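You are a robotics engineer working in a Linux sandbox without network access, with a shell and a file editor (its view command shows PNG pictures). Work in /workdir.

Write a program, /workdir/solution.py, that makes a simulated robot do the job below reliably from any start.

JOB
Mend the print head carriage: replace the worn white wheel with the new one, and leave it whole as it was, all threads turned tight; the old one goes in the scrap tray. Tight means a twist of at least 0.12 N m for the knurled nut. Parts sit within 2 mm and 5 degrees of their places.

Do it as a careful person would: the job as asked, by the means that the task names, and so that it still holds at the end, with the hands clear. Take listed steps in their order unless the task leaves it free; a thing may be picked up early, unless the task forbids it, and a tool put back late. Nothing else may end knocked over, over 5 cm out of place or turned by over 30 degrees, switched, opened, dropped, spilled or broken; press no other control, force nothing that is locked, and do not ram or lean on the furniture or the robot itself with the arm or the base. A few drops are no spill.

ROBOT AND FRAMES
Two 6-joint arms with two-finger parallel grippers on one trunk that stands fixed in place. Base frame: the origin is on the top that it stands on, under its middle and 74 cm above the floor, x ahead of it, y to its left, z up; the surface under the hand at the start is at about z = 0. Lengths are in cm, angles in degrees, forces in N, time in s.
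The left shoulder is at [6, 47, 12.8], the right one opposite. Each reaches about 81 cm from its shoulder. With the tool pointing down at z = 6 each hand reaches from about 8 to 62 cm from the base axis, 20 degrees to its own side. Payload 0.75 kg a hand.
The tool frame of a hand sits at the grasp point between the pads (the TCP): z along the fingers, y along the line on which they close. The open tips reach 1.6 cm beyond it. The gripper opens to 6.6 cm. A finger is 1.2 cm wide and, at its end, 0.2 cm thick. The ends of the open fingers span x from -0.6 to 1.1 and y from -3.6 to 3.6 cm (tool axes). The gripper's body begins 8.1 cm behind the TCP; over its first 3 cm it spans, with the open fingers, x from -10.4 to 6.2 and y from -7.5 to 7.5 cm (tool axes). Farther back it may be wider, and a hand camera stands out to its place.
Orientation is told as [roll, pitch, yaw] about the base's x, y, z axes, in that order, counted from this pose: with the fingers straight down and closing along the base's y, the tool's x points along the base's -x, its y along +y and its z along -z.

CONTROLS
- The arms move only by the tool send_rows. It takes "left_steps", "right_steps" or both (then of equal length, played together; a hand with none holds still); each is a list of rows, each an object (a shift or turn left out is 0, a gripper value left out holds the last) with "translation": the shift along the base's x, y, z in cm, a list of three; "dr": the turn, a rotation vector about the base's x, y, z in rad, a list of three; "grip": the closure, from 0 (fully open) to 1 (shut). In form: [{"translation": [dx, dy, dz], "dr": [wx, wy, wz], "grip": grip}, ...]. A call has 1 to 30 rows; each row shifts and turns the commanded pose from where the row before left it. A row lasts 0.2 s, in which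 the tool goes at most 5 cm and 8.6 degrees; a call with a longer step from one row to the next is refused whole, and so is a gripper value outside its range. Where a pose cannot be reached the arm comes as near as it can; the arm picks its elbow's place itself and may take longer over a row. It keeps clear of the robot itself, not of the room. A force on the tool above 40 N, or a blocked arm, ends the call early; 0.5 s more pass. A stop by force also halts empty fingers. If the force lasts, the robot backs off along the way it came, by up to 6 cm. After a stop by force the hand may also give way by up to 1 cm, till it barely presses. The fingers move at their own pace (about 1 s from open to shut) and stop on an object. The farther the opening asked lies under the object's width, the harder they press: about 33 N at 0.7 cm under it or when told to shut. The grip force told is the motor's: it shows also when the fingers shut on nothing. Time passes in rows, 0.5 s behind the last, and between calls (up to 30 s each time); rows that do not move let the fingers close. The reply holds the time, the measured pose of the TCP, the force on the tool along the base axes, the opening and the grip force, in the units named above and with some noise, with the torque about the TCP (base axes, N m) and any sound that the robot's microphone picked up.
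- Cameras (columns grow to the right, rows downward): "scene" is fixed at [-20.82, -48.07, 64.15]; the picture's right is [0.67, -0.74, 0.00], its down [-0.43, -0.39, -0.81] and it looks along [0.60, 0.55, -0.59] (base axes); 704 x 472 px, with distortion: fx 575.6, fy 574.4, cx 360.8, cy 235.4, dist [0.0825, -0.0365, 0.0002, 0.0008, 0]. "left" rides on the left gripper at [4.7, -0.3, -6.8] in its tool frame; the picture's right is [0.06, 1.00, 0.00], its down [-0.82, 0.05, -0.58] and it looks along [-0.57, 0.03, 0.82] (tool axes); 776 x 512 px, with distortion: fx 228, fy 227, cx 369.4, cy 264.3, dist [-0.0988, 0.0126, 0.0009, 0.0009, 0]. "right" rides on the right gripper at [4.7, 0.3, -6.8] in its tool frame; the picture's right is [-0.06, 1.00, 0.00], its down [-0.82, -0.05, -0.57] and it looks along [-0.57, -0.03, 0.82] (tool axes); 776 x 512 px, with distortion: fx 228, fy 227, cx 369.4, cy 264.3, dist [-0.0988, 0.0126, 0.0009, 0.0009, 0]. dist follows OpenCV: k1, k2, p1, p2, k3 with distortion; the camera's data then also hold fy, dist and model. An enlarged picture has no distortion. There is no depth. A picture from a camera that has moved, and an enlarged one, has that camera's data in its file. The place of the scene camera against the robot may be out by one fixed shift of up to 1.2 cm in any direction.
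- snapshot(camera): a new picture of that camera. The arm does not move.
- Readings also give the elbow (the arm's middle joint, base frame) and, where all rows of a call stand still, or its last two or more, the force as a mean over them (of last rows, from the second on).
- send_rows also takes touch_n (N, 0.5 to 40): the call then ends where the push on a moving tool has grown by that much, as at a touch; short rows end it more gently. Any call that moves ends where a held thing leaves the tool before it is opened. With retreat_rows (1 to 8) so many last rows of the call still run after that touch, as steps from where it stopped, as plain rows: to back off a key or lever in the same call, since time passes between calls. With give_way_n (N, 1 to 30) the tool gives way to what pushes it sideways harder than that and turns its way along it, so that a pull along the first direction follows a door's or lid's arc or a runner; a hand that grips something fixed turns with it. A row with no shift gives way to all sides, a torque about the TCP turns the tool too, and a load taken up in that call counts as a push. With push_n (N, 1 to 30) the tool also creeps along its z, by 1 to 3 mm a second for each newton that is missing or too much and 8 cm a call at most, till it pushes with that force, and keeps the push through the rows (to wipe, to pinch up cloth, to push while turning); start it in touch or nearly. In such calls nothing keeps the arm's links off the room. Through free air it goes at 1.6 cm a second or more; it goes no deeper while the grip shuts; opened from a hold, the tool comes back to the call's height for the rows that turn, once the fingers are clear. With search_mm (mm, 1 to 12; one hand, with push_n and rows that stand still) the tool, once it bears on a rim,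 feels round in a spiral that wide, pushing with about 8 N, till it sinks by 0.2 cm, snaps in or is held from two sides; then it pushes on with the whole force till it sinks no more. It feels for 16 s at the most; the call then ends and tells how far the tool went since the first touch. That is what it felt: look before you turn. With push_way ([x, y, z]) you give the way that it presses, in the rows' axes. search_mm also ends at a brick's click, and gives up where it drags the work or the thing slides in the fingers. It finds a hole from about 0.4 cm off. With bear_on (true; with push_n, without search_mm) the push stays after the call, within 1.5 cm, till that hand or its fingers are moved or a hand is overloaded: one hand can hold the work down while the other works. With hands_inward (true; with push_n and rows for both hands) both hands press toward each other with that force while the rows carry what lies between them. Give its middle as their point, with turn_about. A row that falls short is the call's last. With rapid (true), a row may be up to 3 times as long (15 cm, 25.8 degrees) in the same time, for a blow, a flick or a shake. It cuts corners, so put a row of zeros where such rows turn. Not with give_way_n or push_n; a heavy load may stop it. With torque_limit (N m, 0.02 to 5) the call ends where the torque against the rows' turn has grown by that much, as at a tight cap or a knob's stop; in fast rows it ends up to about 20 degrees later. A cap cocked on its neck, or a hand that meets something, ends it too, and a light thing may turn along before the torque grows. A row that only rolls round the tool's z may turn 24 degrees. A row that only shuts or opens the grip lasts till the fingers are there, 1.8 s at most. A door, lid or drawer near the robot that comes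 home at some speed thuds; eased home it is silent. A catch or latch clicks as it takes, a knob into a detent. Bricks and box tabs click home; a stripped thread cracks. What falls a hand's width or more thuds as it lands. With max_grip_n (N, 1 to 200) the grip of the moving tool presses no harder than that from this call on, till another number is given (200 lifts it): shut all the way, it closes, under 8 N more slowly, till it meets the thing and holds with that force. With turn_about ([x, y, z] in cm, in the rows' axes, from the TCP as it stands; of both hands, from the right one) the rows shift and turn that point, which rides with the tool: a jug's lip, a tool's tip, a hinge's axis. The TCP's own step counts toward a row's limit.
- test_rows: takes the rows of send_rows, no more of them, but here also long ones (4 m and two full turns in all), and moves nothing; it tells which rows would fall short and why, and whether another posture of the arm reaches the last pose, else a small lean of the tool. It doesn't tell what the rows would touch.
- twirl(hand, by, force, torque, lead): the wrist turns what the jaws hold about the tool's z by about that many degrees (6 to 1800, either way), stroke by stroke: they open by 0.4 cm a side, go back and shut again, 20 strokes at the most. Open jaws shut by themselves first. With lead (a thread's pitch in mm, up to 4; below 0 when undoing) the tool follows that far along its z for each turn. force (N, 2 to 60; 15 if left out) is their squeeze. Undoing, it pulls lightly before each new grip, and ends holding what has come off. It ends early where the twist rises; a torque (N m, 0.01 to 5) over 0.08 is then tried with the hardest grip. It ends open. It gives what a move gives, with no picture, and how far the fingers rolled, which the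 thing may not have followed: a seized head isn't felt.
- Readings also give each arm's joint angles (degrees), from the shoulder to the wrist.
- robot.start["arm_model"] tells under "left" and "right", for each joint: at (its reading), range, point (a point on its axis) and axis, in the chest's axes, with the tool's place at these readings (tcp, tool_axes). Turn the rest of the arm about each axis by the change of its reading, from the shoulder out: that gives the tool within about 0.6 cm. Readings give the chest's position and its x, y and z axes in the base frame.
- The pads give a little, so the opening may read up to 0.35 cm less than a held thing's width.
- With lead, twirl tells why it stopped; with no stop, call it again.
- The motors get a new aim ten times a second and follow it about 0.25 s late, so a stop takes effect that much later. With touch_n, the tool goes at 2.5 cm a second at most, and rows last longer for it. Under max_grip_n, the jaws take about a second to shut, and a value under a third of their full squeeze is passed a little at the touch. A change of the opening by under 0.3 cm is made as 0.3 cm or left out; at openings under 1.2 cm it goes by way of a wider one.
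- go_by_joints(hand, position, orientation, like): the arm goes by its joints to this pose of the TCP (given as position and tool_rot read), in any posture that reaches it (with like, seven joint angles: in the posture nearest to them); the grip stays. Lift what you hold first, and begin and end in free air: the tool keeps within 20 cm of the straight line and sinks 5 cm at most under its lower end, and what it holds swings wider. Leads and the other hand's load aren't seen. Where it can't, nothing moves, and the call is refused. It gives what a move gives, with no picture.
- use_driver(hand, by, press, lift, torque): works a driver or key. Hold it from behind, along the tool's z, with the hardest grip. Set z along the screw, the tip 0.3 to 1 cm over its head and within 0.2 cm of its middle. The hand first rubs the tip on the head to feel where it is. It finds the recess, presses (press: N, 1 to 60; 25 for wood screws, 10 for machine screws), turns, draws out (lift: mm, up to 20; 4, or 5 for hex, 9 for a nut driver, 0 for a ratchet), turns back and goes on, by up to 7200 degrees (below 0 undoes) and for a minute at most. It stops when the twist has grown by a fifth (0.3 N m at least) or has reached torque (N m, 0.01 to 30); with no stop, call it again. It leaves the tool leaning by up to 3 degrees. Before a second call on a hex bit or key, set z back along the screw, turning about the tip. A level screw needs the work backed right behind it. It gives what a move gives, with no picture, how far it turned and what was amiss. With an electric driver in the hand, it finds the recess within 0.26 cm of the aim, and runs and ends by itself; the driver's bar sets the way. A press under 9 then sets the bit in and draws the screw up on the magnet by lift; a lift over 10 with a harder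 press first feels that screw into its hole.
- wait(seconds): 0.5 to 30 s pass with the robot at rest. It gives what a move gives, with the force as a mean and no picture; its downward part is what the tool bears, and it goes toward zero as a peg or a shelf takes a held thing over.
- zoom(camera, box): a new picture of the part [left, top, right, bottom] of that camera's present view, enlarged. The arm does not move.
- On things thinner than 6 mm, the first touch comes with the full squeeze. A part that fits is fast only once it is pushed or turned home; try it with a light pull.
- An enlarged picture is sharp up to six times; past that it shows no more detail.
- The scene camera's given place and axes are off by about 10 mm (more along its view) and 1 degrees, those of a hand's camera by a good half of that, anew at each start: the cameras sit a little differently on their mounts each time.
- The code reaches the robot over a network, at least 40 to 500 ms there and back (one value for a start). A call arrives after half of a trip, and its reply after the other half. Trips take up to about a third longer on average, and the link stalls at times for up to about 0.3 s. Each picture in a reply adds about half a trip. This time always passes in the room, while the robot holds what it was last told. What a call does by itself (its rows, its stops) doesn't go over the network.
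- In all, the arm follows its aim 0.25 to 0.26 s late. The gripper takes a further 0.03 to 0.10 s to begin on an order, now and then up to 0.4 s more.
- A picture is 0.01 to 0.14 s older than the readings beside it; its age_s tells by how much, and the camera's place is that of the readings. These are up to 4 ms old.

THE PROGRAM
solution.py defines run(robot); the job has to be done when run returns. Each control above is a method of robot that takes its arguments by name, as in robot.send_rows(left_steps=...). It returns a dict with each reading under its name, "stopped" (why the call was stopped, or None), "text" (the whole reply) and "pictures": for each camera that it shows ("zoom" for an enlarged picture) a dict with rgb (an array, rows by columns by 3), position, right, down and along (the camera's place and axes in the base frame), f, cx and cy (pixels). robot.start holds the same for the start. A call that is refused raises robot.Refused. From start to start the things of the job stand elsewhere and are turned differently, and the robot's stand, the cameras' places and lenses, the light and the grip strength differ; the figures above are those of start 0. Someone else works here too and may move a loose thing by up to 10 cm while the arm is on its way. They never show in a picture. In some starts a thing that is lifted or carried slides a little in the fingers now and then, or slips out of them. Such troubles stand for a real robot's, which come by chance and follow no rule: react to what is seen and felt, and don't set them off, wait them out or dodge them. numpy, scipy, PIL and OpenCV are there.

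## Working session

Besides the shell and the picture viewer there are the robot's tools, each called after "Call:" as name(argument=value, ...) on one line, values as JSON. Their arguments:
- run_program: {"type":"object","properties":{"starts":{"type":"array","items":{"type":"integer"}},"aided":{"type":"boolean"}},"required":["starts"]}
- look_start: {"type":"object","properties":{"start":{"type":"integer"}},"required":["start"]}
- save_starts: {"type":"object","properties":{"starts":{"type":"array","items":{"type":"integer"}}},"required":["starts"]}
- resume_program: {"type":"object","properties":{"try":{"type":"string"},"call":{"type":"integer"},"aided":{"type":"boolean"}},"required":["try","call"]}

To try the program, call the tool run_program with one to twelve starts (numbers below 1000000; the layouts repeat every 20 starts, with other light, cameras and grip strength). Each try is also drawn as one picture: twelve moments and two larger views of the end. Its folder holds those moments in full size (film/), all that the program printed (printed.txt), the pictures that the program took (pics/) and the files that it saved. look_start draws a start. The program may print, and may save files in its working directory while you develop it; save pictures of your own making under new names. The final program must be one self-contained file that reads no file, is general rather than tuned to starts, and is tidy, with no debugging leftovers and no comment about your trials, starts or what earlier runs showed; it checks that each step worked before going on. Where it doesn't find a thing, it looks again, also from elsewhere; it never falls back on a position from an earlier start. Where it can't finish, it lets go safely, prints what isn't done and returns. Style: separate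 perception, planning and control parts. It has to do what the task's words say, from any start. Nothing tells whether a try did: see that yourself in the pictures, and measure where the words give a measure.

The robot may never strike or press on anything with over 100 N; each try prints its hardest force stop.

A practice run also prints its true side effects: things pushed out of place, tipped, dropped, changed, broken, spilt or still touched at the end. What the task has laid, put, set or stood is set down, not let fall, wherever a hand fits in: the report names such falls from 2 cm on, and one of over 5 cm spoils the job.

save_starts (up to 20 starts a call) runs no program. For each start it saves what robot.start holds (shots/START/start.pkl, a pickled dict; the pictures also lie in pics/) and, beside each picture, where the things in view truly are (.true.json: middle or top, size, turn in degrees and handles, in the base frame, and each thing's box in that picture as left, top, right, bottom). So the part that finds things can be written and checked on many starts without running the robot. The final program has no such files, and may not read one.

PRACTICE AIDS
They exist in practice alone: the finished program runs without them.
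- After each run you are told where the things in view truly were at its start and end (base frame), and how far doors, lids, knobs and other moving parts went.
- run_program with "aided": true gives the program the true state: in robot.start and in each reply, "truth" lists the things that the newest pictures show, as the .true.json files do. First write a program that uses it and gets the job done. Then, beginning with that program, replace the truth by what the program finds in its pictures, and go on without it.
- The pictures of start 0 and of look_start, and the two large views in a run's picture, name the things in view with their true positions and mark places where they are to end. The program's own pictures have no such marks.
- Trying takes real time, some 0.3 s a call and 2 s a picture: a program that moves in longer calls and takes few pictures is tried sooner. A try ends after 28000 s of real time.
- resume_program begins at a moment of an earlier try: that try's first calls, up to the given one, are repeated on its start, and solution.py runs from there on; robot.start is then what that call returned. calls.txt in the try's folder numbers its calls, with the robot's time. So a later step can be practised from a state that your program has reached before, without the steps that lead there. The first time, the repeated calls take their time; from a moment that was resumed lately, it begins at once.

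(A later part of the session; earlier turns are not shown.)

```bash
            ratings.append(min(room, 1.5) + 1.5 * min(arm.spare_reach(pose) - 3.0, 0) - 0.03 * lean(pose) - 0.4 * effort)
        return int(np.argmax(ratings))

    def is_free(self, place, part):
        """Whether a part can be put down at this pose and be taken up again."""
        tops = self.tops(place[:3, 3], without=part)
        if np.linalg.norm(tops[:, :2] - place[:2, 3], axis=1).min(initial=20.0) < part.kind.radius + 3.2:
            return False
        grips = part.grips()[::2]
        return np.mean([clearance(place @ grip, part.gape, tops) > 1.5 for grip in grips]) > 0.3

    def free_place(self, part, arms):
        """A free pose on bare table near the cradle that all these arms reach, or None."""
        spots = GRID[::5, ::5][(shrink(self.bare, part.kind.radius + 1.5) & (GRID[..., 0] > 10))[::5, ::5]]
        cost = np.linalg.norm(spots - self.cradle[:2, 3], axis=1) + 0.15 * np.abs(spots[:, 0] - 20)
        for spot in spots[np.argsort(cost)]:
            place = make_pose((*spot, 0), about_z(heading(self.cradle)))
            if (all(4.0 < arm.spare_reach(tool_pose((*spot, 8.0), 0)) < 36.0 for arm in arms)
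                    and self.is_free(place, part)):
                return place
        return None

    def route(self, arm, start, goal):
        """Poses that lead up, across and down to the goal, clear of everything."""
        for height in (CRUISE, 18.0, 23.0, 30.0):
            ends = [arm.within_reach(make_pose((*pose[:2, 3], max(height, pose[2, 3])), pose[:3, :3]))
                    for pose in (start, goal)]
            way = arm.line(*ends, 3.0)
            if all(clearance(pose, arm.opening, self.tops(pose[:3, 3])) > 1.0 for pose in way[1:-1:2]):
                break
        return [*ends, goal]

    def lookouts(self, last):
        """Places from which to seek a thing that was last seen at this one, near ones first."""
        ring = [last[:2] + offset for offset in circle(9.0, 0, 4)[:, :2]]
        wide = [np.array([x, y], float) for x in (16, 34) for y in (-30, -10, 10, 30)]
        return [np.clip(spot, (12, -42), (42, 42))
                for spot in [last[:2], *ring, *sorted(wide, key=lambda spot: length(spot - last[:2]))]]

    @property
    def held(self):
        return next((part for part in self.parts if part.state == IN_HAND), None)

    def next_step(self):
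        """What to do next, as a verb and a part; None when all is in place."""
        stripping = self.worn is None or self.worn.state == ON_CARRIAGE
        if self.held is not None:
            return "scrap" if self.held is self.worn else "set aside" if stripping else "put on", self.held
        for part in self.parts:
            if part.state == LOST:
                return "find", part
        if stripping:
            for part in (*self.nuts, self.brace):
                if part.state == ON_CARRIAGE:
                    return "take off", part
            return ("pick out the match of", self.spare) if self.worn is None else ("take off", self.worn)
        if self.worn.state != IN_TRAY:
            return "pick up", self.worn
        for part in (self.spare, self.brace, *self.nuts):
            if part.state != ON_CARRIAGE:
                return "pick up", part
            if not part.home:
                return "tighten" if part.kind is NUTS else "seat", part
        return None

    def not_done(self):
        """What is left of the job, in words."""
        if self.worn is None or self.worn.state == ON_CARRIAGE:
            left = ["the worn wheel is still on the carriage"]
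            return left + ["%s is off and %s" % (part.name, part.state)
                           for part in (*self.nuts, self.brace) if part.state != ON_CARRIAGE]
        left = [] if self.worn.state == IN_TRAY else ["the worn wheel is not in the scrap tray"]
        for part in (self.spare, self.brace, *self.nuts):
            if part.state != ON_CARRIAGE:
                left.append("%s is not on the carriage but %s" % (part.name, part.state))
            elif not part.home:
                left.append("%s is not known to be %s" % (part.name, "tight" if part.kind is NUTS else "seated"))
        return left

'''
s=s.replace('''"in the hand", "lost"
''','''"in the hand", "lost"
CRUISE = 14.5
''')
open(p,'w').write(s)

# ---------------- eyes
p='src/45_eyes.py'; s=open(p).read()
s=s.replace('''class Mishap(Exception):
    """A step did not work out."""


''','')
s=s.replace('''        self.bench = bench

    def hand''','''        self.bench = bench
        self.raised = 0.0

    def hand''')
a=s.index("    def gauge_held(self")
s=s[:a]+'''    def gauge_held(self, arm, part):
        """Refit the part in the fingers, in which it may have slid or swung; tells whether it is seen."""
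        kind = part.kind
        view = arm.zoom(carry(arm.pose @ part.local, corners_of(kind.solids)), 0.9)
        others = self.hand_solids(arm, without=part) + placed(self.bench.scenery(), inverse(arm.camera))
        middle = make_pose((0, 0, kind.tips + 0.3))
        solids = placed(kind.solids, inverse(middle))
        leeway = (0.3, 0.05, 0.3, 1, 6, 0.01 if kind.round else 1.5)

        def refit(x, z, swing):
            guess = inverse(arm.mount) @ part.local @ middle @ make_pose((x, 0, z), turn([0, np.radians(swing), 0]))
            return fit_pose(view, solids, guess, leeway, others, min(kind.search, 0.35))

        fit = refit(0, 0, 0)
        if fit.share < 0.6:
            fits = [refit(x, z, swing) for x in (-0.35, 0, 0.35) for z in (-0.3, 0.0) for swing in (-15, 0, 15)]
            fit = max([fit, *fits], key=lambda fit: fit.share * (fit.count >= 30))
        local = arm.mount @ fit.pose @ inverse(middle)
        #DEV
        view.marks[:] = []; fit_pose(view, solids, fit.pose, leeway, others)
        note('held', part.name, fit.share, fit.count, deg(gap_between(part.local, local)), local[:3, 3], lean(local), view=view)
        #END
        if fit.share < 0.45 or fit.count < 30:
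            return False
        part.local = local
        return True

    def pick_out_worn(self, arm):
        """The wheel on the carriage whose tyre is clearly the lightest, or None."""
        bench, view = self.bench, self.inspect(arm)
        to_camera = inverse(arm.camera)
        lights = [tyre_lightness(view, to_camera @ bench.pose_of(wheel),
                                 self.hand_solids(arm) + placed(bench.scenery(without=wheel), to_camera))
                  for wheel in bench.wheels]
        #DEV
        note('lights', np.array(lights))
        #END
        darkest, middle, lightest = sorted(lights)
        return bench.wheels[lights.index(lightest)] if darkest > 0 and lightest > 1.4 * middle else None

    def scan(self, arm, place, radius=13.0):
        """Bring the map round a place up to date. Gives the view, and whether it shows the whole tray."""
        bench, to_camera = self.bench, inverse(arm.camera)
        view = arm.zoom([(*place[:2], 0.5)], radius)
        hiding = self.hand_solids(arm) + placed(bench.scenery(), to_camera)
        tray = spot_tray(TopView(view, arm.camera, 0.7 * TRAY_RIM, hiding))
        if tray is not None:
            bench.tray = tray
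        top = TopView(view, arm.camera, 0.5, hiding + placed(bench.table_solids(), to_camera))
        bench.bare = np.where(top.seen & (np.linalg.norm(GRID - place[:2], axis=-1) < radius), top.table, bench.bare)
        bench.find_clutter()
        #DEV
        note('scan', place[:2], 'tray', None if tray is None else tray[:2, 3], view=view); show_map(bench)
        #END
        return view, tray is not None

    def sightings(self, arm, view, part, place, radius):
        """Points round a place, at its height, over which the part may be; the nearest first."""
        bench, kind, to_camera = self.bench, part.kind, inverse(arm.camera)
        if kind.seat == WHEEL_SEAT:
            plane = to_camera @ make_pose(place + [0, 0, kind.height])
            spots = [place[:2] + spot for spot in spot_wheels(view, plane, radius, kind.paint)[:4]]
        else:
            others = self.hand_solids(arm) + placed(bench.scenery(), to_camera)
            spots = spot_coloured(TopView(view, arm.camera, place[2] + 0.8 * kind.height, others), kind)
        taken = [other.local[:2, 3] for other in bench.parts
                 if other is not part and other.kind is kind and other.state == ON_TABLE]
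        spots = [spot for spot in spots if length(spot - place[:2]) < 1.5 * radius
                 and all(length(spot - other) > 1.5 for other in taken)]
        return [np.r_[spot, place[2]] for spot in sorted(spots, key=lambda spot: length(spot - place[:2]))]

    def examine(self, arm, part, place):
        """Look closely for a part that stands on a level surface at this point. Gives its pose, or None."""
        kind, radius, to_camera = part.kind, part.kind.radius + 2.5, inverse(arm.camera)
        view = arm.zoom([place + [0, 0, 0.7]], radius)
        others = self.hand_solids(arm) + placed(self.bench.scenery(), to_camera)
        spots = self.sightings(arm, view, part, place, radius)
        for spot in spots:
            leeway = (0.6, 0.6, 0.02, 0.1, 0.1, 0.01 if kind.round else 10)
            fit = max((fit_pose(view, kind.solids, to_camera @ pose, leeway, others, kind.search)
                       for pose in resting_poses(kind, spot)), key=lambda fit: fit.share)
            leeway = (0.3, 0.3, 0.4, 0.5, 0.5, 0.01 if kind.round else 3)
            fit = fit_pose(view, kind.solids, fit.pose, leeway, others, 0.1)
            pose = arm.camera @ fit.pose
            #DEV
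            view.marks[:] = []; fit_pose(view, kind.solids, fit.pose, leeway, others)
            note('examine', part.name, fit.share, fit.count, pose[:3, 3], view=view)
            #END
            if fit.share > 0.55 and fit.count > 30 and abs(pose[2, 3] - place[2]) < 0.04 * length(fit.pose[:3, 3]):
                return make_pose(pose[:3, 3], about_z(heading(pose)))
        #DEV
        note('examine failed', part.name, spots, view=view)
        #END
        return None

'''
open(p,'w').write(s)
E
cat > src/50_job.py <<'E'

# ----------------------------------------------------------------------------
# Control: the steps of the job
# ----------------------------------------------------------------------------

WRIST_END = 166.0
TWIST_LIMIT = 0.15


def above(pose, height):
    return make_pose((0, 0, height)) @ pose


class Worker:
    """Carries out single steps with one arm at a time; each step raises a Mishap unless it has worked."""

    def __init__(self, robot, bench):
        self.bench, self.eyes = bench, Eyes(bench)
        self.arms = [Arm(robot, "left"), Arm(robot, "right")]
        self.arm = None

    # -- getting about

    def own_side(self, arm, x, y, z):
        return tool_pose((x, y if arm.side == "left" else -y, z), 0)

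    def park(self, arm):
        goal = self.own_side(arm, 17, 35, 27)
        arm.move(*([goal] if self.bench.cradle is None else self.bench.route(arm, arm.pose, goal)), step=4)

    def use(self, arm):
        """Bring this arm into play, and the other one out of its way."""
        if self.arm not in (None, arm):
            self.park(self.arm)
        self.arm = arm
        return arm

    def best_arm(self, *needs):
        """The arm that reaches some places best; each comes with the spare reach that it calls for."""
        def rating(arm):
            spares = [arm.spare_reach(tool_pose(place, 0)) - spare for place, spare in needs]
            worst = min(spares)
            return min(worst, 2.5) + 0.01 * worst + 0.5 * (arm is self.arm) + 3 * min(spares[0], 0)
        return max(self.arms, key=rating)

    def stud_need(self, part):
        return carry(self.bench.carriage @ part.seat(12.5), (0, 0, 0)), 1.5

    def travel(self, goal):
        arm = self.arm
        arm.move(*self.bench.route(arm, arm.pose, arm.within_reach(goal, 1.0)), step=3.0)

    def rise(self):
        pose = self.arm.pose
        self.arm.move(self.arm.within_reach(above(pose, max(13.0 - pose[2, 3], 0)), 0.5), step=0.8)

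    def look_down(self, place, height=CRUISE):
        """Bring the camera over a place, the hand turned so that it has room, and scan the table there."""
        arm = self.arm
        poses = [arm.within_reach(tool_pose((*place[:2], height), yaw) @ make_pose((-0.1 * height, 0, 0)))
                 for yaw in range(0, 360, 30)]
        self.travel(poses[self.bench.best_pose(arm, poses, self.bench.spare)])
        return self.eyes.scan(arm, place)

    # -- surveying and seeking

    def survey(self):
        """Calibrate both arms, find the assembly, and map the table."""
        tops = []
        self.park(self.arms[1])
        for arm in self.arms:
            self.use(arm)
            mount_fit, met, views = None, False, []
            for x, y in ((25, 19), (16, 19), (35, 14), (25, 8), (30, 30)):
                if met and mount_fit.share > 0.75 and len(views) >= 3:
                    break
                arm.move(self.own_side(arm, x, y, 29), step=4)
                if not views:
                    arm.gains = white_balance(arm.snapshot())
                if mount_fit is None or mount_fit.share < 0.88:
                    arm.open_to(4.0)
                    fit = self.eyes.fit_fingers(arm)
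                    arm.open_to(WIDE_OPEN)
                    if mount_fit is None or fit.share > mount_fit.share:
                        mount_fit, arm.mount = fit, inverse(fit.pose)
                views.append((arm.snapshot(), arm.joints))
                met = met or self.eyes.meet_assembly(arm, self.eyes.top_view(arm, views[-1][0]))
            if not met:
                raise Mishap("the %s hand does not find the carriage" % arm.side)
            hand = self.eyes.hand_solids(arm)
            tops += [TopView(view, arm.pose_at(joints) @ arm.mount, 0.5, hand) for view, joints in views]
        self.read_map(tops)

    def read_map(self, tops):
        bench = self.bench
        trays = [tray for tray in map(spot_tray, tops) if tray is not None]
        if trays:
            middle = np.median([tray[:3, 3] for tray in trays], axis=0)
            bench.tray = min(trays, key=lambda tray: length(tray[:3, 3] - middle))
        spots = [spot for top in tops for spot in spot_dark_discs(top)] or [bench.cradle[:2, 3]]
        likely = max(spots, key=lambda spot: sum(length(spot - other) < 2 for other in spots)
                     - 0.1 * length(spot - bench.cradle[:2, 3]))
        bench.spare.local = make_pose((*likely, 0))
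        bench.bare = np.any([top.table for top in tops], axis=0)
        bench.find_clutter()
        #DEV
        note('map', bench.cradle[:3, 3], heading(bench.cradle), 'tray', None if bench.tray is None else bench.tray[:2, 3], 'wheel', bench.spare.local[:2, 3], np.array(spots).round(1).tolist())
        show_map(bench)
        #END

    def sight_on_table(self, part, place):
        """Look closely for a part near a place on the table, and note what is seen."""
        pose = self.eyes.examine(self.arm, part, np.r_[place[:2], 0])
        part.state, part.local = (LOST, part.local) if pose is None else (ON_TABLE, pose)
        self.bench.find_clutter()
        return pose is not None

    def sight_on_stud(self, part):
        """Look whether a part that fell over the carriage has slid down its studs."""
        self.use(self.best_arm(self.stud_need(part)))
        self.travel(self.bench.carriage @ tool_pose(part.seat(CRUISE)[:3, 3], 0))
        last = part.local
        view = self.eyes.inspect(self.arm)
        part.state, part.local = ON_CARRIAGE, part.seat(NUT_FREE if part.kind is NUTS else None)
        if not self.eyes.gauge_seated(self.arm, view, part):
            part.state, part.local = LOST, last
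        return part.state == ON_CARRIAGE

    def find(self, part):
        bench, last = self.bench, part.local[:3, 3]
        fell_on_carriage = last[2] > WHEEL_SEAT - 1 and length(last[:2] - self.stud_need(part)[0][:2]) < 1.5
        if fell_on_carriage and self.sight_on_stud(part):
            return
        for lookout in bench.lookouts(last):
            arm = self.use(self.best_arm(((*lookout, 12.0), -6.0)))
            if arm.opening < WIDE_OPEN - 0.3:
                arm.open_to(WIDE_OPEN)
            view, _ = self.look_down(lookout, 21.0)
            for spot in self.eyes.sightings(arm, view, part, np.r_[lookout, 0], 13.0):
                if self.sight_on_table(part, spot):
                    return
                self.use(self.best_arm(((*spot[:2], 12.0), -6.0)))
                self.look_down(spot)
                if self.sight_on_table(part, spot):
                    return
        raise Mishap("%s is nowhere to be seen" % part.name)

    def pick_out_worn(self, spare):
        bench = self.bench
        self.use(self.best_arm((carry(bench.cradle, (0, 0, 15)), 1.0))).open_to(WIDE_OPEN)
        for x, yaw in ((-4, 0), (4, 180), (0, 45), (0, -45)):
            self.travel(bench.cradle @ tool_pose((x, 0, 15), yaw))
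            bench.worn = self.eyes.pick_out_worn(self.arm)
            if bench.worn is not None:
                bench.worn.name, bench.worn.kind, spare.stud = "the worn wheel", WORN_WHEELS, bench.worn.stud
                return
        raise Mishap("no wheel on the carriage looks white")

    # -- gripping

    def shut_on(self, part):
        arm = self.arm
        arm.open_to(0)
        #DEV
        if not part.fills(arm.opening): note('shut', part.name, arm.opening, arm.reading('grasp_force'))
        #END
        if not part.fills(arm.opening):
            arm.open_to(part.gape)
            raise Mishap("the fingers did not close on " + part.name)

    def take_hold(self, part):
        """Shut the fingers on a part, and note how it sits between them."""
        self.arm.rest()
        self.shut_on(part)
        local = inverse(self.arm.pose) @ self.bench.pose_of(part)
        if part.kind.round:
            local[:3, :3] = local[:3, :3] @ about_z(-np.degrees(np.arctan2(local[1, 0], local[1, 1])))
        local[1, 3] = 0
        part.state, part.local, part.home = IN_HAND, local, False

    def check_held(self, part):
        if not part.fills(self.arm.opening):
            raise Mishap(part.name + " slipped out of the fingers")
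        if not self.eyes.gauge_held(self.arm, part):
            raise Mishap(part.name + " is not seen in the fingers")

    def let_go(self, part, state, local):
        self.arm.rest()
        self.arm.open_to(part.gape)
        part.state, part.local = state, local

    def recover(self):
        """After a mishap, take stock of what the hand holds, and get it clear of the work."""
        arm, part = self.arm, self.bench.held
        if part is not None and not part.fills(arm.opening):
            part.state, part.local = LOST, arm.pose @ part.local
        if self.bench.held is None and arm.opening < 3.2:
            arm.open_to(3.6)
        self.rise()

    # -- work on the table

    def pick_up(self, part):
        bench = self.bench
        onward = ((*bench.tray[:2, 3], 2.5), -6.0) if part is bench.worn else self.stud_need(part)
        arm = self.use(self.best_arm(((*part.local[:2, 3], 2.0), -5.0), onward))
        arm.open_to(part.gape + 0.6)
        self.look_down(part.local[:3, 3])
        for close in (False, True):
            if not self.sight_on_table(part, part.local[:3, 3]):
                raise Mishap(part.name + " is not where it was")
            grips = [part.local @ grip for grip in part.grips((0, -12, 12, -24, 24))]
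            goal = grips[bench.best_pose(arm, grips, part)]
            if not close:
                arm.move(arm.within_reach(above(goal, arm.pose[2, 3] - goal[2, 3]), 1.0),
                         arm.within_reach(above(goal, 4.5), 1.0))
        #DEV
        note('pick', part.name, arm.side, goal[:3, 3], tool_yaw(goal), lean(goal), 'room', clearance(goal, part.gape, bench.tops(goal[:3, 3], without=part)), 'spare', arm.spare_reach(goal))
        #END
        arm.move(above(goal, 2.0), step=1.0)
        arm.settle(above(goal, 2.0), 0.15, 3)
        arm.move(above(goal, 0.1), step=0.5)
        arm.settle(goal, 0.1)
        self.take_hold(part)
        arm.move(above(arm.pose, 2.5), step=0.8)

    def lay_down(self, part, place):
        """Set the held part down at this pose, let go and rise a little. Gives its pose."""
        arm, bench = self.arm, self.bench
        self.check_held(part)
        poses = [arm.within_reach(place @ make_pose(rotation=about_z(yaw)) @ inverse(part.local), 1.5)
                 for yaw in part.yaws]
        goal = poses[bench.best_pose(arm, poses, part)]
        goal = above(goal, place[2, 3] - carry(goal @ part.local, corners_of(part.kind.solids))[:, 2].min())
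        #DEV
        note('lay', part.name, arm.side, goal[:3, 3], tool_yaw(goal), lean(goal), 'room', clearance(goal, part.gape, bench.tops(goal[:3, 3], without=part)), 'spare', arm.spare_reach(goal))
        #END
        arm.move(arm.within_reach(above(goal, arm.pose[2, 3] - goal[2, 3]), 1.0), above(goal, 2.5))
        arm.settle(above(goal, 1.2), 0.25, 2)
        for _ in range(3):
            arm.move(above(goal, -0.5), step=0.3, free=False)
            if arm.pose[2, 3] < goal[2, 3] + 0.15:
                break
        #DEV
        note('down', deg(gap_between(goal, arm.pose)), truth_near(arm.reply, arm.pose @ part.local))
        #END
        pose = arm.pose @ part.local
        self.let_go(part, LOST, make_pose((*pose[:2, 3], place[2, 3]), about_z(heading(pose))))
        arm.move(arm.within_reach(above(arm.pose, 4.0), 0.5), step=1.0)

    def set_aside(self, part, arms=None):
        for _ in range(4):
            place = self.bench.free_place(part, arms or [self.arm])
            if place is None:
                break
            self.look_down(place[:3, 3])
            if self.bench.is_free(place, part):
                self.lay_down(part, place)
                if not self.sight_on_table(part, part.local[:3, 3]):
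                    raise Mishap(part.name + " does not stand where it was put")
                return
        raise Mishap("there is no room on the table for " + part.name)

    def scrap(self, wheel):
        arm, bench = self.arm, self.bench
        last = bench.cradle if bench.tray is None else bench.tray
        for lookout in bench.lookouts(last[:3, 3]):
            if arm.spare_reach(tool_pose((*lookout, 21.0), 0)) > -14 and self.look_down(lookout, 21.0)[1]:
                break
        else:
            raise Mishap("the scrap tray is nowhere to be seen")
        if arm.spare_reach(tool_pose((*bench.tray[:2, 3], 2.5), 0)) < -6.5:
            return self.set_aside(wheel, self.arms)
        self.look_down(bench.tray[:3, 3])
        self.lay_down(wheel, bench.tray @ make_pose((0, 0, TRAY_FLOOR)))
        pose = self.eyes.examine(arm, wheel, wheel.local[:3, 3])
        if pose is None or np.any(np.abs((inverse(bench.tray) @ pose)[:2, 3]) > (4.5, 3.3)):
            raise Mishap("the worn wheel is not seen in the tray")
        wheel.state, wheel.local = IN_TRAY, pose

    # -- work on the carriage

    def gauge(self, part):
        if not self.eyes.gauge_seated(self.arm, self.eyes.inspect(self.arm), part):
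            part.state, part.local = LOST, self.bench.pose_of(part)
            raise Mishap(part.name + " is not seen on the carriage")

    def upright(self, part):
        """Pose of a part that is on its studs."""
        return self.bench.carriage @ part.seat(part.local[2, 3])

    def reach_for(self, part, wrist):
        """Bring the open fingers round a part that is on the carriage."""
        arm, grips = self.arm, part.grips()
        grip = grips[self.bench.best_pose(arm, [self.upright(part) @ grip for grip in grips], part, False, wrist)]
        goal = self.upright(part) @ grip
        self.travel(above(goal, 13.0 - goal[2, 3]))
        arm.open_to(part.gape)
        self.gauge(part)
        goal = self.upright(part) @ grip
        arm.settle(above(goal, 12.6 - goal[2, 3]), 0.15, 3)
        arm.move(above(goal, 0.1), step=0.6)
        arm.settle(goal, 0.07)

    def centre_on(self, nut, offset=0.0):
        arm = self.arm
        goal = tool_pose(carry(self.upright(nut), (0, 0, nut.kind.tips + FINGER_REACH)), tool_yaw(arm.pose))
        aside = arm.settle(goal @ make_pose((-offset, 0, 0)), 0.07, 6, tip=(0, 0, 1.0))
        #DEV
        self.centred = deg(gap_between(goal, arm.pose))
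        #END
        if aside > 0.3:
            raise Mishap("the hand does not come to rest round " + nut.name)

    def stroke(self, nut, angle, **options):
        """Grip a nut, turn it by about this angle and let go. Gives the turn, and whether the twist ended it."""
        arm = self.arm
        if abs(arm.joints[5] + angle) > WRIST_END + 4:
            arm.roll_to(-np.sign(angle) * WRIST_END)
        self.centre_on(nut)
        self.shut_on(nut)
        begin = arm.joints[5]
        stopped = arm.roll_to(np.clip(begin + angle, -WRIST_END, WRIST_END), **options)
        turned, kept = arm.joints[5] - begin, nut.fills(arm.opening)
        #DEV
        note('stroke', round(turned), stopped, arm.opening, self.centred, arm.reading('moment')[2], truth_near(arm.reply, self.bench.pose_of(nut)), arm.reply.get('sound', ''))
        #END
        arm.open_to(nut.gape)
        nut.local = nut.seat(np.clip(nut.local[2, 3] - turned / 360 * THREAD_PITCH, NUT_SEAT, NUT_FREE))
        if not kept:
            raise Mishap("the fingers slid off " + nut.name)
        return turned, stopped

    def unscrew(self, nut):
        """Turn a nut until it has run off its thread."""
        for _ in range(5):
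            needed = int(np.ceil(((NUT_FREE - nut.local[2, 3]) / THREAD_PITCH * 360 + 80) / (2 * WRIST_END)))
            for _ in range(np.clip(needed, 1, 4)):
                self.stroke(nut, -2 * WRIST_END)
            self.gauge(nut)
            if needed <= 4 and nut.local[2, 3] > NUT_FREE - 0.06:
                return
        raise Mishap(nut.name + " does not come loose")

    def tighten(self, nut):
        """Run a nut down until the twist has stopped the wrist twice in a row with the nut on its seat."""
        arm = self.use(self.best_arm(self.stud_need(nut)))
        if length((inverse(arm.pose) @ self.upright(nut))[:3, 3] - [0, 0, nut.kind.tips + FINGER_REACH]) > 1.0:
            self.reach_for(nut, -150)
        firm = False
        for count in range(14):
            left = (nut.local[2, 3] - NUT_SEAT) / THREAD_PITCH * 360
            if count % 3 == 0 or left < 700:
                self.gauge(nut)
                left = (nut.local[2, 3] - NUT_SEAT) / THREAD_PITCH * 360
            if left > 520:
                self.stroke(nut, 2 * WRIST_END, torque_limit=TWIST_LIMIT + 0.05)
                continue
            angle = 70 if firm else np.clip(left + 140, 120, 300)
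            turned, stopped = self.stroke(nut, angle, step=6.0 if firm else 10.5, torque_limit=TWIST_LIMIT)
            if firm and stopped and turned < 50 and left < 300:
                nut.home = True
                return self.rise()
            firm = stopped
        raise Mishap(nut.name + " does not get tight")

    def over_studs(self, part, height, yaw=0.0):
        """Pose of the tool that holds a part on the line of its studs, with its underside at this height."""
        return self.bench.carriage @ part.seat(height) @ make_pose(rotation=about_z(yaw)) @ inverse(part.local)

    def held_height(self, part):
        return (inverse(self.bench.carriage) @ self.arm.pose @ part.local)[2, 3]

    def held_yaw(self, part):
        return heading(inverse(self.bench.carriage) @ self.arm.pose @ part.local) if part.kind.round else 0.0

    def lead_down(self, part):
        """Slide the held part down its studs as far as it goes freely, and let go."""
        arm, yaw = self.arm, self.held_yaw(part)
        depth = NUT_FREE if part.kind is NUTS else part.kind.seat
        for _ in range(14):
            height = self.held_height(part)
            if height < depth + 0.15:
                break
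            arm.follow([self.over_studs(part, max(height - 0.5, depth - 0.15), yaw)], lead=0.85, free=False)
        #DEV
        note('  end', deg(gap_between(self.over_studs(part, depth, yaw), arm.pose)), truth_near(arm.reply, arm.pose @ part.local))
        #END
        self.let_go(part, ON_CARRIAGE, part.seat(depth))

    def draw_off(self, part):
        """Draw a part up off its studs; it is put back if the carriage comes along."""
        arm, bench = self.arm, self.bench
        self.take_hold(part)
        carriage, start, yaw = bench.carriage, self.held_height(part), self.held_yaw(part)
        for _ in range(20):
            height = self.held_height(part)
            if height > STUD_TOP + 0.4:
                return
            step = 0.25 if height < start + 0.35 else 0.5
            arm.follow([self.over_studs(part, height + step, yaw)], free=False)
            self.eyes.inspect(arm)
            if self.eyes.raised > 0.28:
                break
            bench.carriage = carriage
        #DEV
        note('caught', self.eyes.raised, truth_near(arm.reply, arm.pose @ part.local))
        #END
        bench.carriage = carriage
        arm.move(self.over_studs(part, max(self.held_height(part) - self.eyes.raised - 0.1, start), yaw), step=0.3)
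        self.let_go(part, ON_CARRIAGE, part.seat(start))
        raise Mishap(part.name + " does not come off its studs")

    def take_off(self, part):
        bench, needs = self.bench, [self.stud_need(part)]
        if part is bench.worn and bench.tray is not None:
            needs.append(((*bench.tray[:2, 3], 2.5), -6.0))
        arm = self.use(self.best_arm(*needs))
        if part.kind is NUTS:
            self.reach_for(part, 150)
            self.unscrew(part)
            self.centre_on(part, PAD_MIDDLE)
        else:
            self.reach_for(part, arm.wrist_at(bench.cradle @ tool_pose((0, 0, 0), 0)))
        self.draw_off(part)

    def put_on(self, part):
        """Bring the held part over its studs, feel it onto their tips and lead it down."""
        arm, bench = self.arm, self.bench
        poses = [self.over_studs(part, STUD_TOP + 1.0, yaw) for yaw in part.yaws]
        wrist = -150 if part.kind is NUTS else arm.wrist_at(bench.cradle @ tool_pose((0, 0, 0), 0))
        best = bench.best_pose(arm, poses, part, False, wrist)
        if arm.spare_reach(poses[best]) < 1.0:
            return self.set_aside(part, self.arms)
        yaw = part.yaws[best]
        self.travel(above(poses[best], 0.8))
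        arm.settle(poses[best], 0.2, 2)
        for _ in range(8):
            self.eyes.inspect(arm)
            self.check_held(part)
            tip = part.local[:3, 3]
            aside = arm.settle(self.over_studs(part, STUD_TOP + 0.3, yaw), 0.045, 10, tip)
            #DEV
            note('over', aside, deg(gap_between(self.over_studs(part, STUD_TOP + 0.3, yaw), arm.pose)), truth_near(arm.reply, arm.pose @ part.local))
            #END
            for _ in range(3):
                goal = self.over_studs(part, STUD_TOP - 0.5, yaw)
                if length((carry(goal, tip) - carry(arm.pose, tip))[:2]) > 0.1:
                    break
                arm.nudge(goal, arm.SHOULDER, tip, rows=4)
                #DEV
                note('  in', deg(gap_between(self.over_studs(part, STUD_TOP, yaw) @ part.local, arm.pose @ part.local)), truth_near(arm.reply, arm.pose @ part.local))
                #END
                if self.held_height(part) < STUD_TOP - 0.36:
                    return self.lead_down(part)
            arm.move(self.over_studs(part, STUD_TOP + 0.6, yaw), step=0.4)
        raise Mishap(part.name + " does not go onto its studs")

    def seat(self, part):
        """See that a wheel or the brace has gone all the way down; if not, lead it down again."""
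        self.rise()
        self.gauge(part)
        if part.local[2, 3] > part.kind.seat + 0.13:
            self.reach_for(part, None)
            self.take_hold(part)
            self.lead_down(part)
            raise Mishap(part.name + " had stuck on its studs")
        part.home = True
E
cat > src/60_run.py <<'E'


# ----------------------------------------------------------------------------
# The job
# ----------------------------------------------------------------------------

TRIES = 5


def attempt(robot, what, action, *parts):
    """Do one thing; tells whether it worked."""
    try:
        action(*parts)
        return True
    except (Mishap, robot.Refused, np.linalg.LinAlgError) as trouble:
        print("Trouble (%s): %s" % (what, trouble))
        #DEV
        note('TROUBLE', what, trouble)
        #END
        return False


def mend(robot, bench, worker):
    """Take step after step as the state of the bench calls for, until all is in place or a step keeps failing."""
    actions = {"find": worker.find, "take off": worker.take_off, "set aside": worker.set_aside,
               "pick out the match of": worker.pick_out_worn, "scrap": worker.scrap, "pick up": worker.pick_up,
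               "put on": worker.put_on, "seat": worker.seat, "tighten": worker.tighten}
    begun = collections.Counter()
    while bench.next_step() is not None:
        verb, part = bench.next_step()
        what = "%s %s" % (verb, part.name)
        begun[what] += 1
        if begun[what] > TRIES:
            return
        #DEV
        checkpoint(what)
        #END
        if not attempt(robot, what, actions[verb], part):
            attempt(robot, "get clear", worker.recover)


def run(robot):
    bench = Bench()
    worker = Worker(robot, bench)
    #DEV
    bench, worker = adopt(bench, worker)
    #END
    if bench.bare.any() or any(attempt(robot, "survey", worker.survey) for _ in range(2)):
        mend(robot, bench, worker)
    if bench.held is not None:
        attempt(robot, "put down " + bench.held.name, worker.set_aside, bench.held)
    attempt(robot, "park", worker.park, worker.arm)
    left = bench.not_done()
    print("Not done: " + "; ".join(left) if left else "The wheel is replaced and the nuts are tight.")
E
python3 - <<'E'
p='/workdir/dev/hooks.py'; s=open(p).read()
a=s.index("def freeze(job)")
s=s[:a]+'''KINDS=[NUTS,WHEELS,WORN_WHEELS,BRACES]
def freeze(job):
    b=job.bench; P=lambda p:dict(vars(p),kind=[k is p.kind for k in KINDS].index(True))
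    return dict(parts=[P(p) for p in b.parts],bench={k:v for k,v in vars(b).items() if k not in('nuts','wheels','brace','spare','parts','worn')},
      arms=[dict({k:v for k,v in vars(a).items() if k not in('robot','reply','lens','chain')},chain=vars(a.chain),lens=dict(a.lens,rgb=a.lens['rgb'].shape)) for a in job.arms],
      arm=job.arms.index(job.arm) if job.arm else None,worn=b.parts.index(b.worn) if b.worn else None,n=ROBOT[0].n)
def thaw(d,robot):
    job=Worker.__new__(Worker); job.bench=b=Bench(); job.eyes=Eyes(b); vars(b).update(d['bench']); job.arms=[]
    for p,v in zip(b.parts,d['parts']): vars(p).update(v,kind=KINDS[v['kind']])
    for v in d['arms']:
        a=Arm.__new__(Arm); vars(a).update(v); a.chain=Kinematics.__new__(Kinematics); vars(a.chain).update(v['chain']); a.lens['rgb']=np.zeros(v['lens']['rgb'],np.uint8); a.robot=robot; job.arms.append(a)
        if a.side+'_position' in robot.start: a.note(robot.start)
    job.arm=job.arms[d['arm']] if d['arm'] is not None else None; b.worn=b.parts[d['worn']] if d['worn'] is not None else None; robot.n=d['n']
    return job
STATE=None; STOP=None
class Enough(Exception): pass
def checkpoint(what):
    open('state%04d.txt'%ROBOT[0].n,'wb').write(base64.b64encode(zlib.compress(pickle.dumps(freeze(JOB[0]))))); note('===',what)
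    if STOP and what.startswith(STOP): raise Enough()
def adopt(bench,worker):
    JOB[0]=thaw(pickle.loads(zlib.decompress(base64.b64decode(STATE))),ROBOT[0]) if STATE else worker
    return JOB[0].bench,JOB[0]
_run=run; _Worker_init=Worker.__init__
def run(robot):
    robot=ROBOT[0]=Log(robot)
    if STATE: Worker.__init__=lambda *a:None
    try: _run(robot); note('=== end')
    except Enough: print('enough')
    except Exception as e:
        note(traceback.format_exc()); print('CRASH',repr(e))
    finally: robot.save()
'''
open(p,'w').write(s)
open('/workdir/dev/res.py','w').write('''"""res.py run_folder call [stop-prefix] [extra.py]: build a solution that resumes there"""
import sys,os
d,k=sys.argv[1],int(sys.argv[2]); stop=sys.argv[3] if len(sys.argv)>3 and sys.argv[3]!='-' else None
open('/workdir/dev/_res.py','w').write("STATE='%s'; STOP=%r\\n"%(open(d+'/state%04d.txt'%k).read(),stop))
os.system('python3 /workdir/dev/build.py dev /workdir/dev/_res.py '+' '.join(sys.argv[4:]))
''')
E
python3 dev/build.py dev; python3 -m pyflakes solution.py 2>/dev/null | head; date
```

```text
1809 lines
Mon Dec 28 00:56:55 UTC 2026
```

```bash
cd /workdir && ls && wc -l src/* dev/* && cat src/00_head.py src/10_model.py
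```

```text
dev
pics
runs
shots
solution.py
src
start0
view
    76 src/00_head.py
   101 src/10_model.py
   220 src/20_fit.py
   146 src/25_find.py
   224 src/30_bench.py
   239 src/40_arm.py
   213 src/45_eyes.py
   468 src/50_job.py
    54 src/60_run.py
     1 dev/_res.py
    32 dev/again.py
   236 dev/an1.pkl
    27 dev/an1.py
    18 dev/an2.py
    31 dev/an3.py
    17 dev/an4.py
    24 dev/ba0.py
    72 dev/ba1.py
    12 dev/build.py
    48 dev/e1.py
    36 dev/e2.py
    17 dev/e3.py
     7 dev/e4.py
    36 dev/ebase.py
    35 dev/exp1.py
    17 dev/exp2.py
    14 dev/exp_head.py
     6 dev/he.pkl
    67 dev/hooks.py
    32 dev/kin.py
    12 dev/lib.py
     8 dev/list.py
    16 dev/model0.py
     8 dev/mont.py
    12 dev/plot.py
     5 dev/res.py
    12 dev/t1.py
    26 dev/t2.py
     9 dev/t3.py
    30 dev/t4.py
    12 dev/t5.py
    10 dev/t6.py
     9 dev/t_he.py
    20 dev/t_top.py
     9 dev/truth.py
  2724 total
import collections
import copy

import cv2
import numpy as np
from scipy.spatial import ConvexHull
from scipy.spatial.transform import Rotation


# ----------------------------------------------------------------------------
# Geometry (lengths in cm; a pose is a 4 x 4 matrix)
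# ----------------------------------------------------------------------------

def make_pose(position=(0, 0, 0), rotation=None):
    pose = np.eye(4)
    pose[:3, 3] = position
    if rotation is not None:
        pose[:3, :3] = rotation
    return pose


def turn(vector):
    """Rotation matrix of a rotation vector (rad)."""
    return cv2.Rodrigues(np.array(vector, float))[0]


def turn_vector(rotation):
    return Rotation.from_matrix(rotation).as_rotvec()


def about_z(degrees):
    return turn([0, 0, np.radians(degrees)])


def inverse(pose):
    return make_pose(-pose[:3, :3].T @ pose[:3, 3], pose[:3, :3].T)


def carry(pose, points):
    return np.asarray(points, float) @ pose[:3, :3].T + pose[:3, 3]


def gap_between(start, goal):
    """Shift and rotation vector that lead from one pose to another."""
    return np.r_[goal[:3, 3] - start[:3, 3], turn_vector(goal[:3, :3] @ start[:3, :3].T)]


def length(vector):
    return float(np.linalg.norm(vector))


def wrap(degrees, period=360.0):
    return (degrees + period / 2) % period - period / 2


def heading(pose):
    """Direction of a pose's x axis about the vertical, in degrees."""
    return float(np.degrees(np.arctan2(pose[1, 0], pose[0, 0])))


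def lean(pose):
    """Angle between a pose's z axis and the vertical line, in degrees."""
    return float(np.degrees(np.arccos(min(1.0, abs(pose[2, 2])))))



POINTING_DOWN = np.diag([-1.0, 1.0, -1.0])


def tool_pose(position, yaw):
    """Pose of a tool that points straight down."""
    return make_pose(position, about_z(yaw) @ POINTING_DOWN)


def tool_yaw(pose):
    return wrap(heading(pose) + 180)

# ----------------------------------------------------------------------------
# Shapes of the things of the job
# ----------------------------------------------------------------------------

TABLE, ORANGE, TEAL, RED, METAL, BLACK, UNKNOWN = range(7)
PAINT_COLOURS = {TABLE: (180, 150, 110), ORANGE: (195, 110, 25), TEAL: (20, 115, 115), RED: (165, 25, 35),
                 METAL: (140, 143, 148), BLACK: (30, 30, 32), UNKNOWN: (100, 100, 100)}


class Solid:
    """A convex piece of one paint. The outline of a traced one is used for fitting."""

    def __init__(self, corners, paint, traced=True):
        self.corners, self.paint, self.traced = np.array(corners, float), paint, traced
        self.faces = np.unique(np.round(ConvexHull(self.corners).equations, 6), axis=0)

    def placed(self, pose, **changes):
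        twin = copy.copy(self)
        normals = self.faces[:, :3] @ pose[:3, :3].T
        twin.corners = carry(pose, self.corners)
        twin.faces = np.c_[normals, self.faces[:, 3] - normals @ pose[:3, 3]]
        vars(twin).update(changes)
        return twin


def placed(solids, pose, **changes):
    return [solid.placed(pose, **changes) for solid in solids]


def corners_of(solids):
    return np.concatenate([solid.corners for solid in solids])


def block(xs, ys, zs, paint, traced=True):
    return Solid([(x, y, z) for x in xs for y in ys for z in zs], paint, traced)


def circle(radius, height, count=32, at=(0, 0)):
    angles = np.arange(count) * 2 * np.pi / count
    return np.c_[at[0] + radius * np.cos(angles), at[1] + radius * np.sin(angles), np.full(count, height)]


def drum(profile, paint, at=(0, 0), traced=True):
    """A round piece, given as (radius, height) pairs."""
    return Solid(np.concatenate([circle(r, z, at=at) for r, z in profile]), paint, traced)


# Each part's frame has its origin at the middle of its underside. The cradle and the
# carriage share an origin on the table; x runs from the single stud to the pair.
STUDS = np.array([(-3.0, 0.0), (3.0, -2.6), (3.0, 2.6)])
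STUD_TOP, WHEEL_SEAT, BRACE_SEAT = 9.5, 5.5, 6.52
NUT_SEAT, NUT_FREE, THREAD_PITCH = 8.36, 8.83, 0.08
WHEEL_RADIUS, WHEEL_HEIGHT = 1.2, 1.02
NUT_RADIUS, NUT_HEIGHT, NUT_HEAD = 1.022, 1.42, 0.57
BRACE_HEIGHT, BRACE_BAR, BRACE_WIDTH = 1.85, 0.9, 1.58

CRADLE = [block((-5.8, 5.8), (-6.19, 6.19), (0, 0.43), ORANGE)] + [
    piece for a in (-1, 1) for b in (-1, 1) for piece in (
        block((a * 3.45, a * 5.01), (b * 3.03, b * 4.6), (0.43, 4.39), ORANGE),
        block((a * 4.48, a * 5.01), (b * 3.03, b * 4.6), (4.39, 5.02), ORANGE),
        block((a * 3.45, a * 5.01), (b * 4.07, b * 4.6), (4.39, 5.02), ORANGE))]
CARRIAGE = [block((-4.35, 4.35), (-3.94, 3.94), (4.39, 4.76), METAL),
            block((-4.4, 3.0), (-2.3, 2.3), (1.1, 4.39), UNKNOWN, traced=False)] + [
    drum(profile, METAL, stud) for stud in STUDS
    for profile in ([(0.47, 4.76), (0.47, WHEEL_SEAT)], [(0.25, WHEEL_SEAT), (0.25, 9.35), (0.15, STUD_TOP)])]
WHEEL_PROFILE = [(0.94, 0), (WHEEL_RADIUS, 0.24), (WHEEL_RADIUS, 0.77), (0.94, WHEEL_HEIGHT)]
RINGS = [(0.8, METAL), (0.678, BLACK), (0.424, METAL), (0.28, UNKNOWN)]
BEARING = [drum([(radius, 1.027 + 0.003 * layer), (radius, 1.028 + 0.003 * layer)], paint, traced=paint != UNKNOWN)
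           for layer, (radius, paint) in enumerate(RINGS)]
WHEEL = [drum(WHEEL_PROFILE, BLACK, traced=False)] + BEARING
WORN_WHEEL = [drum(WHEEL_PROFILE, METAL, traced=False)] + BEARING
NUT = [drum([(0.58, 0), (0.58, NUT_HEAD)], RED), drum([(NUT_RADIUS, NUT_HEAD), (NUT_RADIUS, NUT_HEIGHT)], RED)]
BRACE = [block((-2.4, 3.0), (-0.79, 0.79), (BRACE_BAR, 1.83), TEAL),
         block((2.21, 3.79), (-1.98, 1.98), (BRACE_BAR, 1.83), TEAL)] + [
    drum(profile, TEAL, stud) for stud in STUDS
    for profile in ([(0.51, 0), (0.51, 0.84)], [(0.905, 0.84), (0.905, BRACE_HEIGHT)])]

TRAY_FLOOR, TRAY_RIM = 0.4, 2.2
TRAY = [block((-5.5, 5.5), (-4.25, 4.25), (0, TRAY_RIM), RED)]

FINGER_REACH, PAD_MIDDLE, WIDE_OPEN = 1.6, 0.27, 6.6
FINGER_END = [(x, y, FINGER_REACH) for x in (-0.17, 0.833) for y in (-0.007, 0.164)]
FINGER_MIDDLE = [(x, y, -1.5) for x in (-1.27, 1.423) for y in (0.301, 1.584)]
FINGER_ROOT = [(x, y, -4.8) for x in (-2.5, 2.1) for y in (0.55, 4.5)]
FINGER = [Solid(FINGER_END + FINGER_MIDDLE, BLACK), Solid(FINGER_MIDDLE + FINGER_ROOT, BLACK, traced=False)]

# paint: the main colour; width: between the fingers; tips: how far above its underside the fingertips
# end in a grip; seat: the height of its underside on the carriage; search: how far its edges are sought.
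Kind = collections.namedtuple("Kind", "solids paint width height radius tips seat round search")
NUTS = Kind(NUT, RED, 2 * NUT_RADIUS, NUT_HEIGHT, NUT_RADIUS, 0.45, NUT_SEAT, True, 0.35)
WHEELS = Kind(WHEEL, BLACK, 2 * WHEEL_RADIUS, WHEEL_HEIGHT, WHEEL_RADIUS, 0.15, WHEEL_SEAT, True, 0.17)
WORN_WHEELS = WHEELS._replace(solids=WORN_WHEEL, paint=METAL)
BRACES = Kind(BRACE, TEAL, BRACE_WIDTH, BRACE_HEIGHT, 4.9, 0.7, BRACE_SEAT, False, 0.6)


def fingers(opening):
    """Both fingers in the tool's frame."""
    return [solid for side in (-1, 1)
            for solid in placed(FINGER, make_pose((0, side * opening / 2, 0), np.diag([1.0, side, 1.0])))]
```

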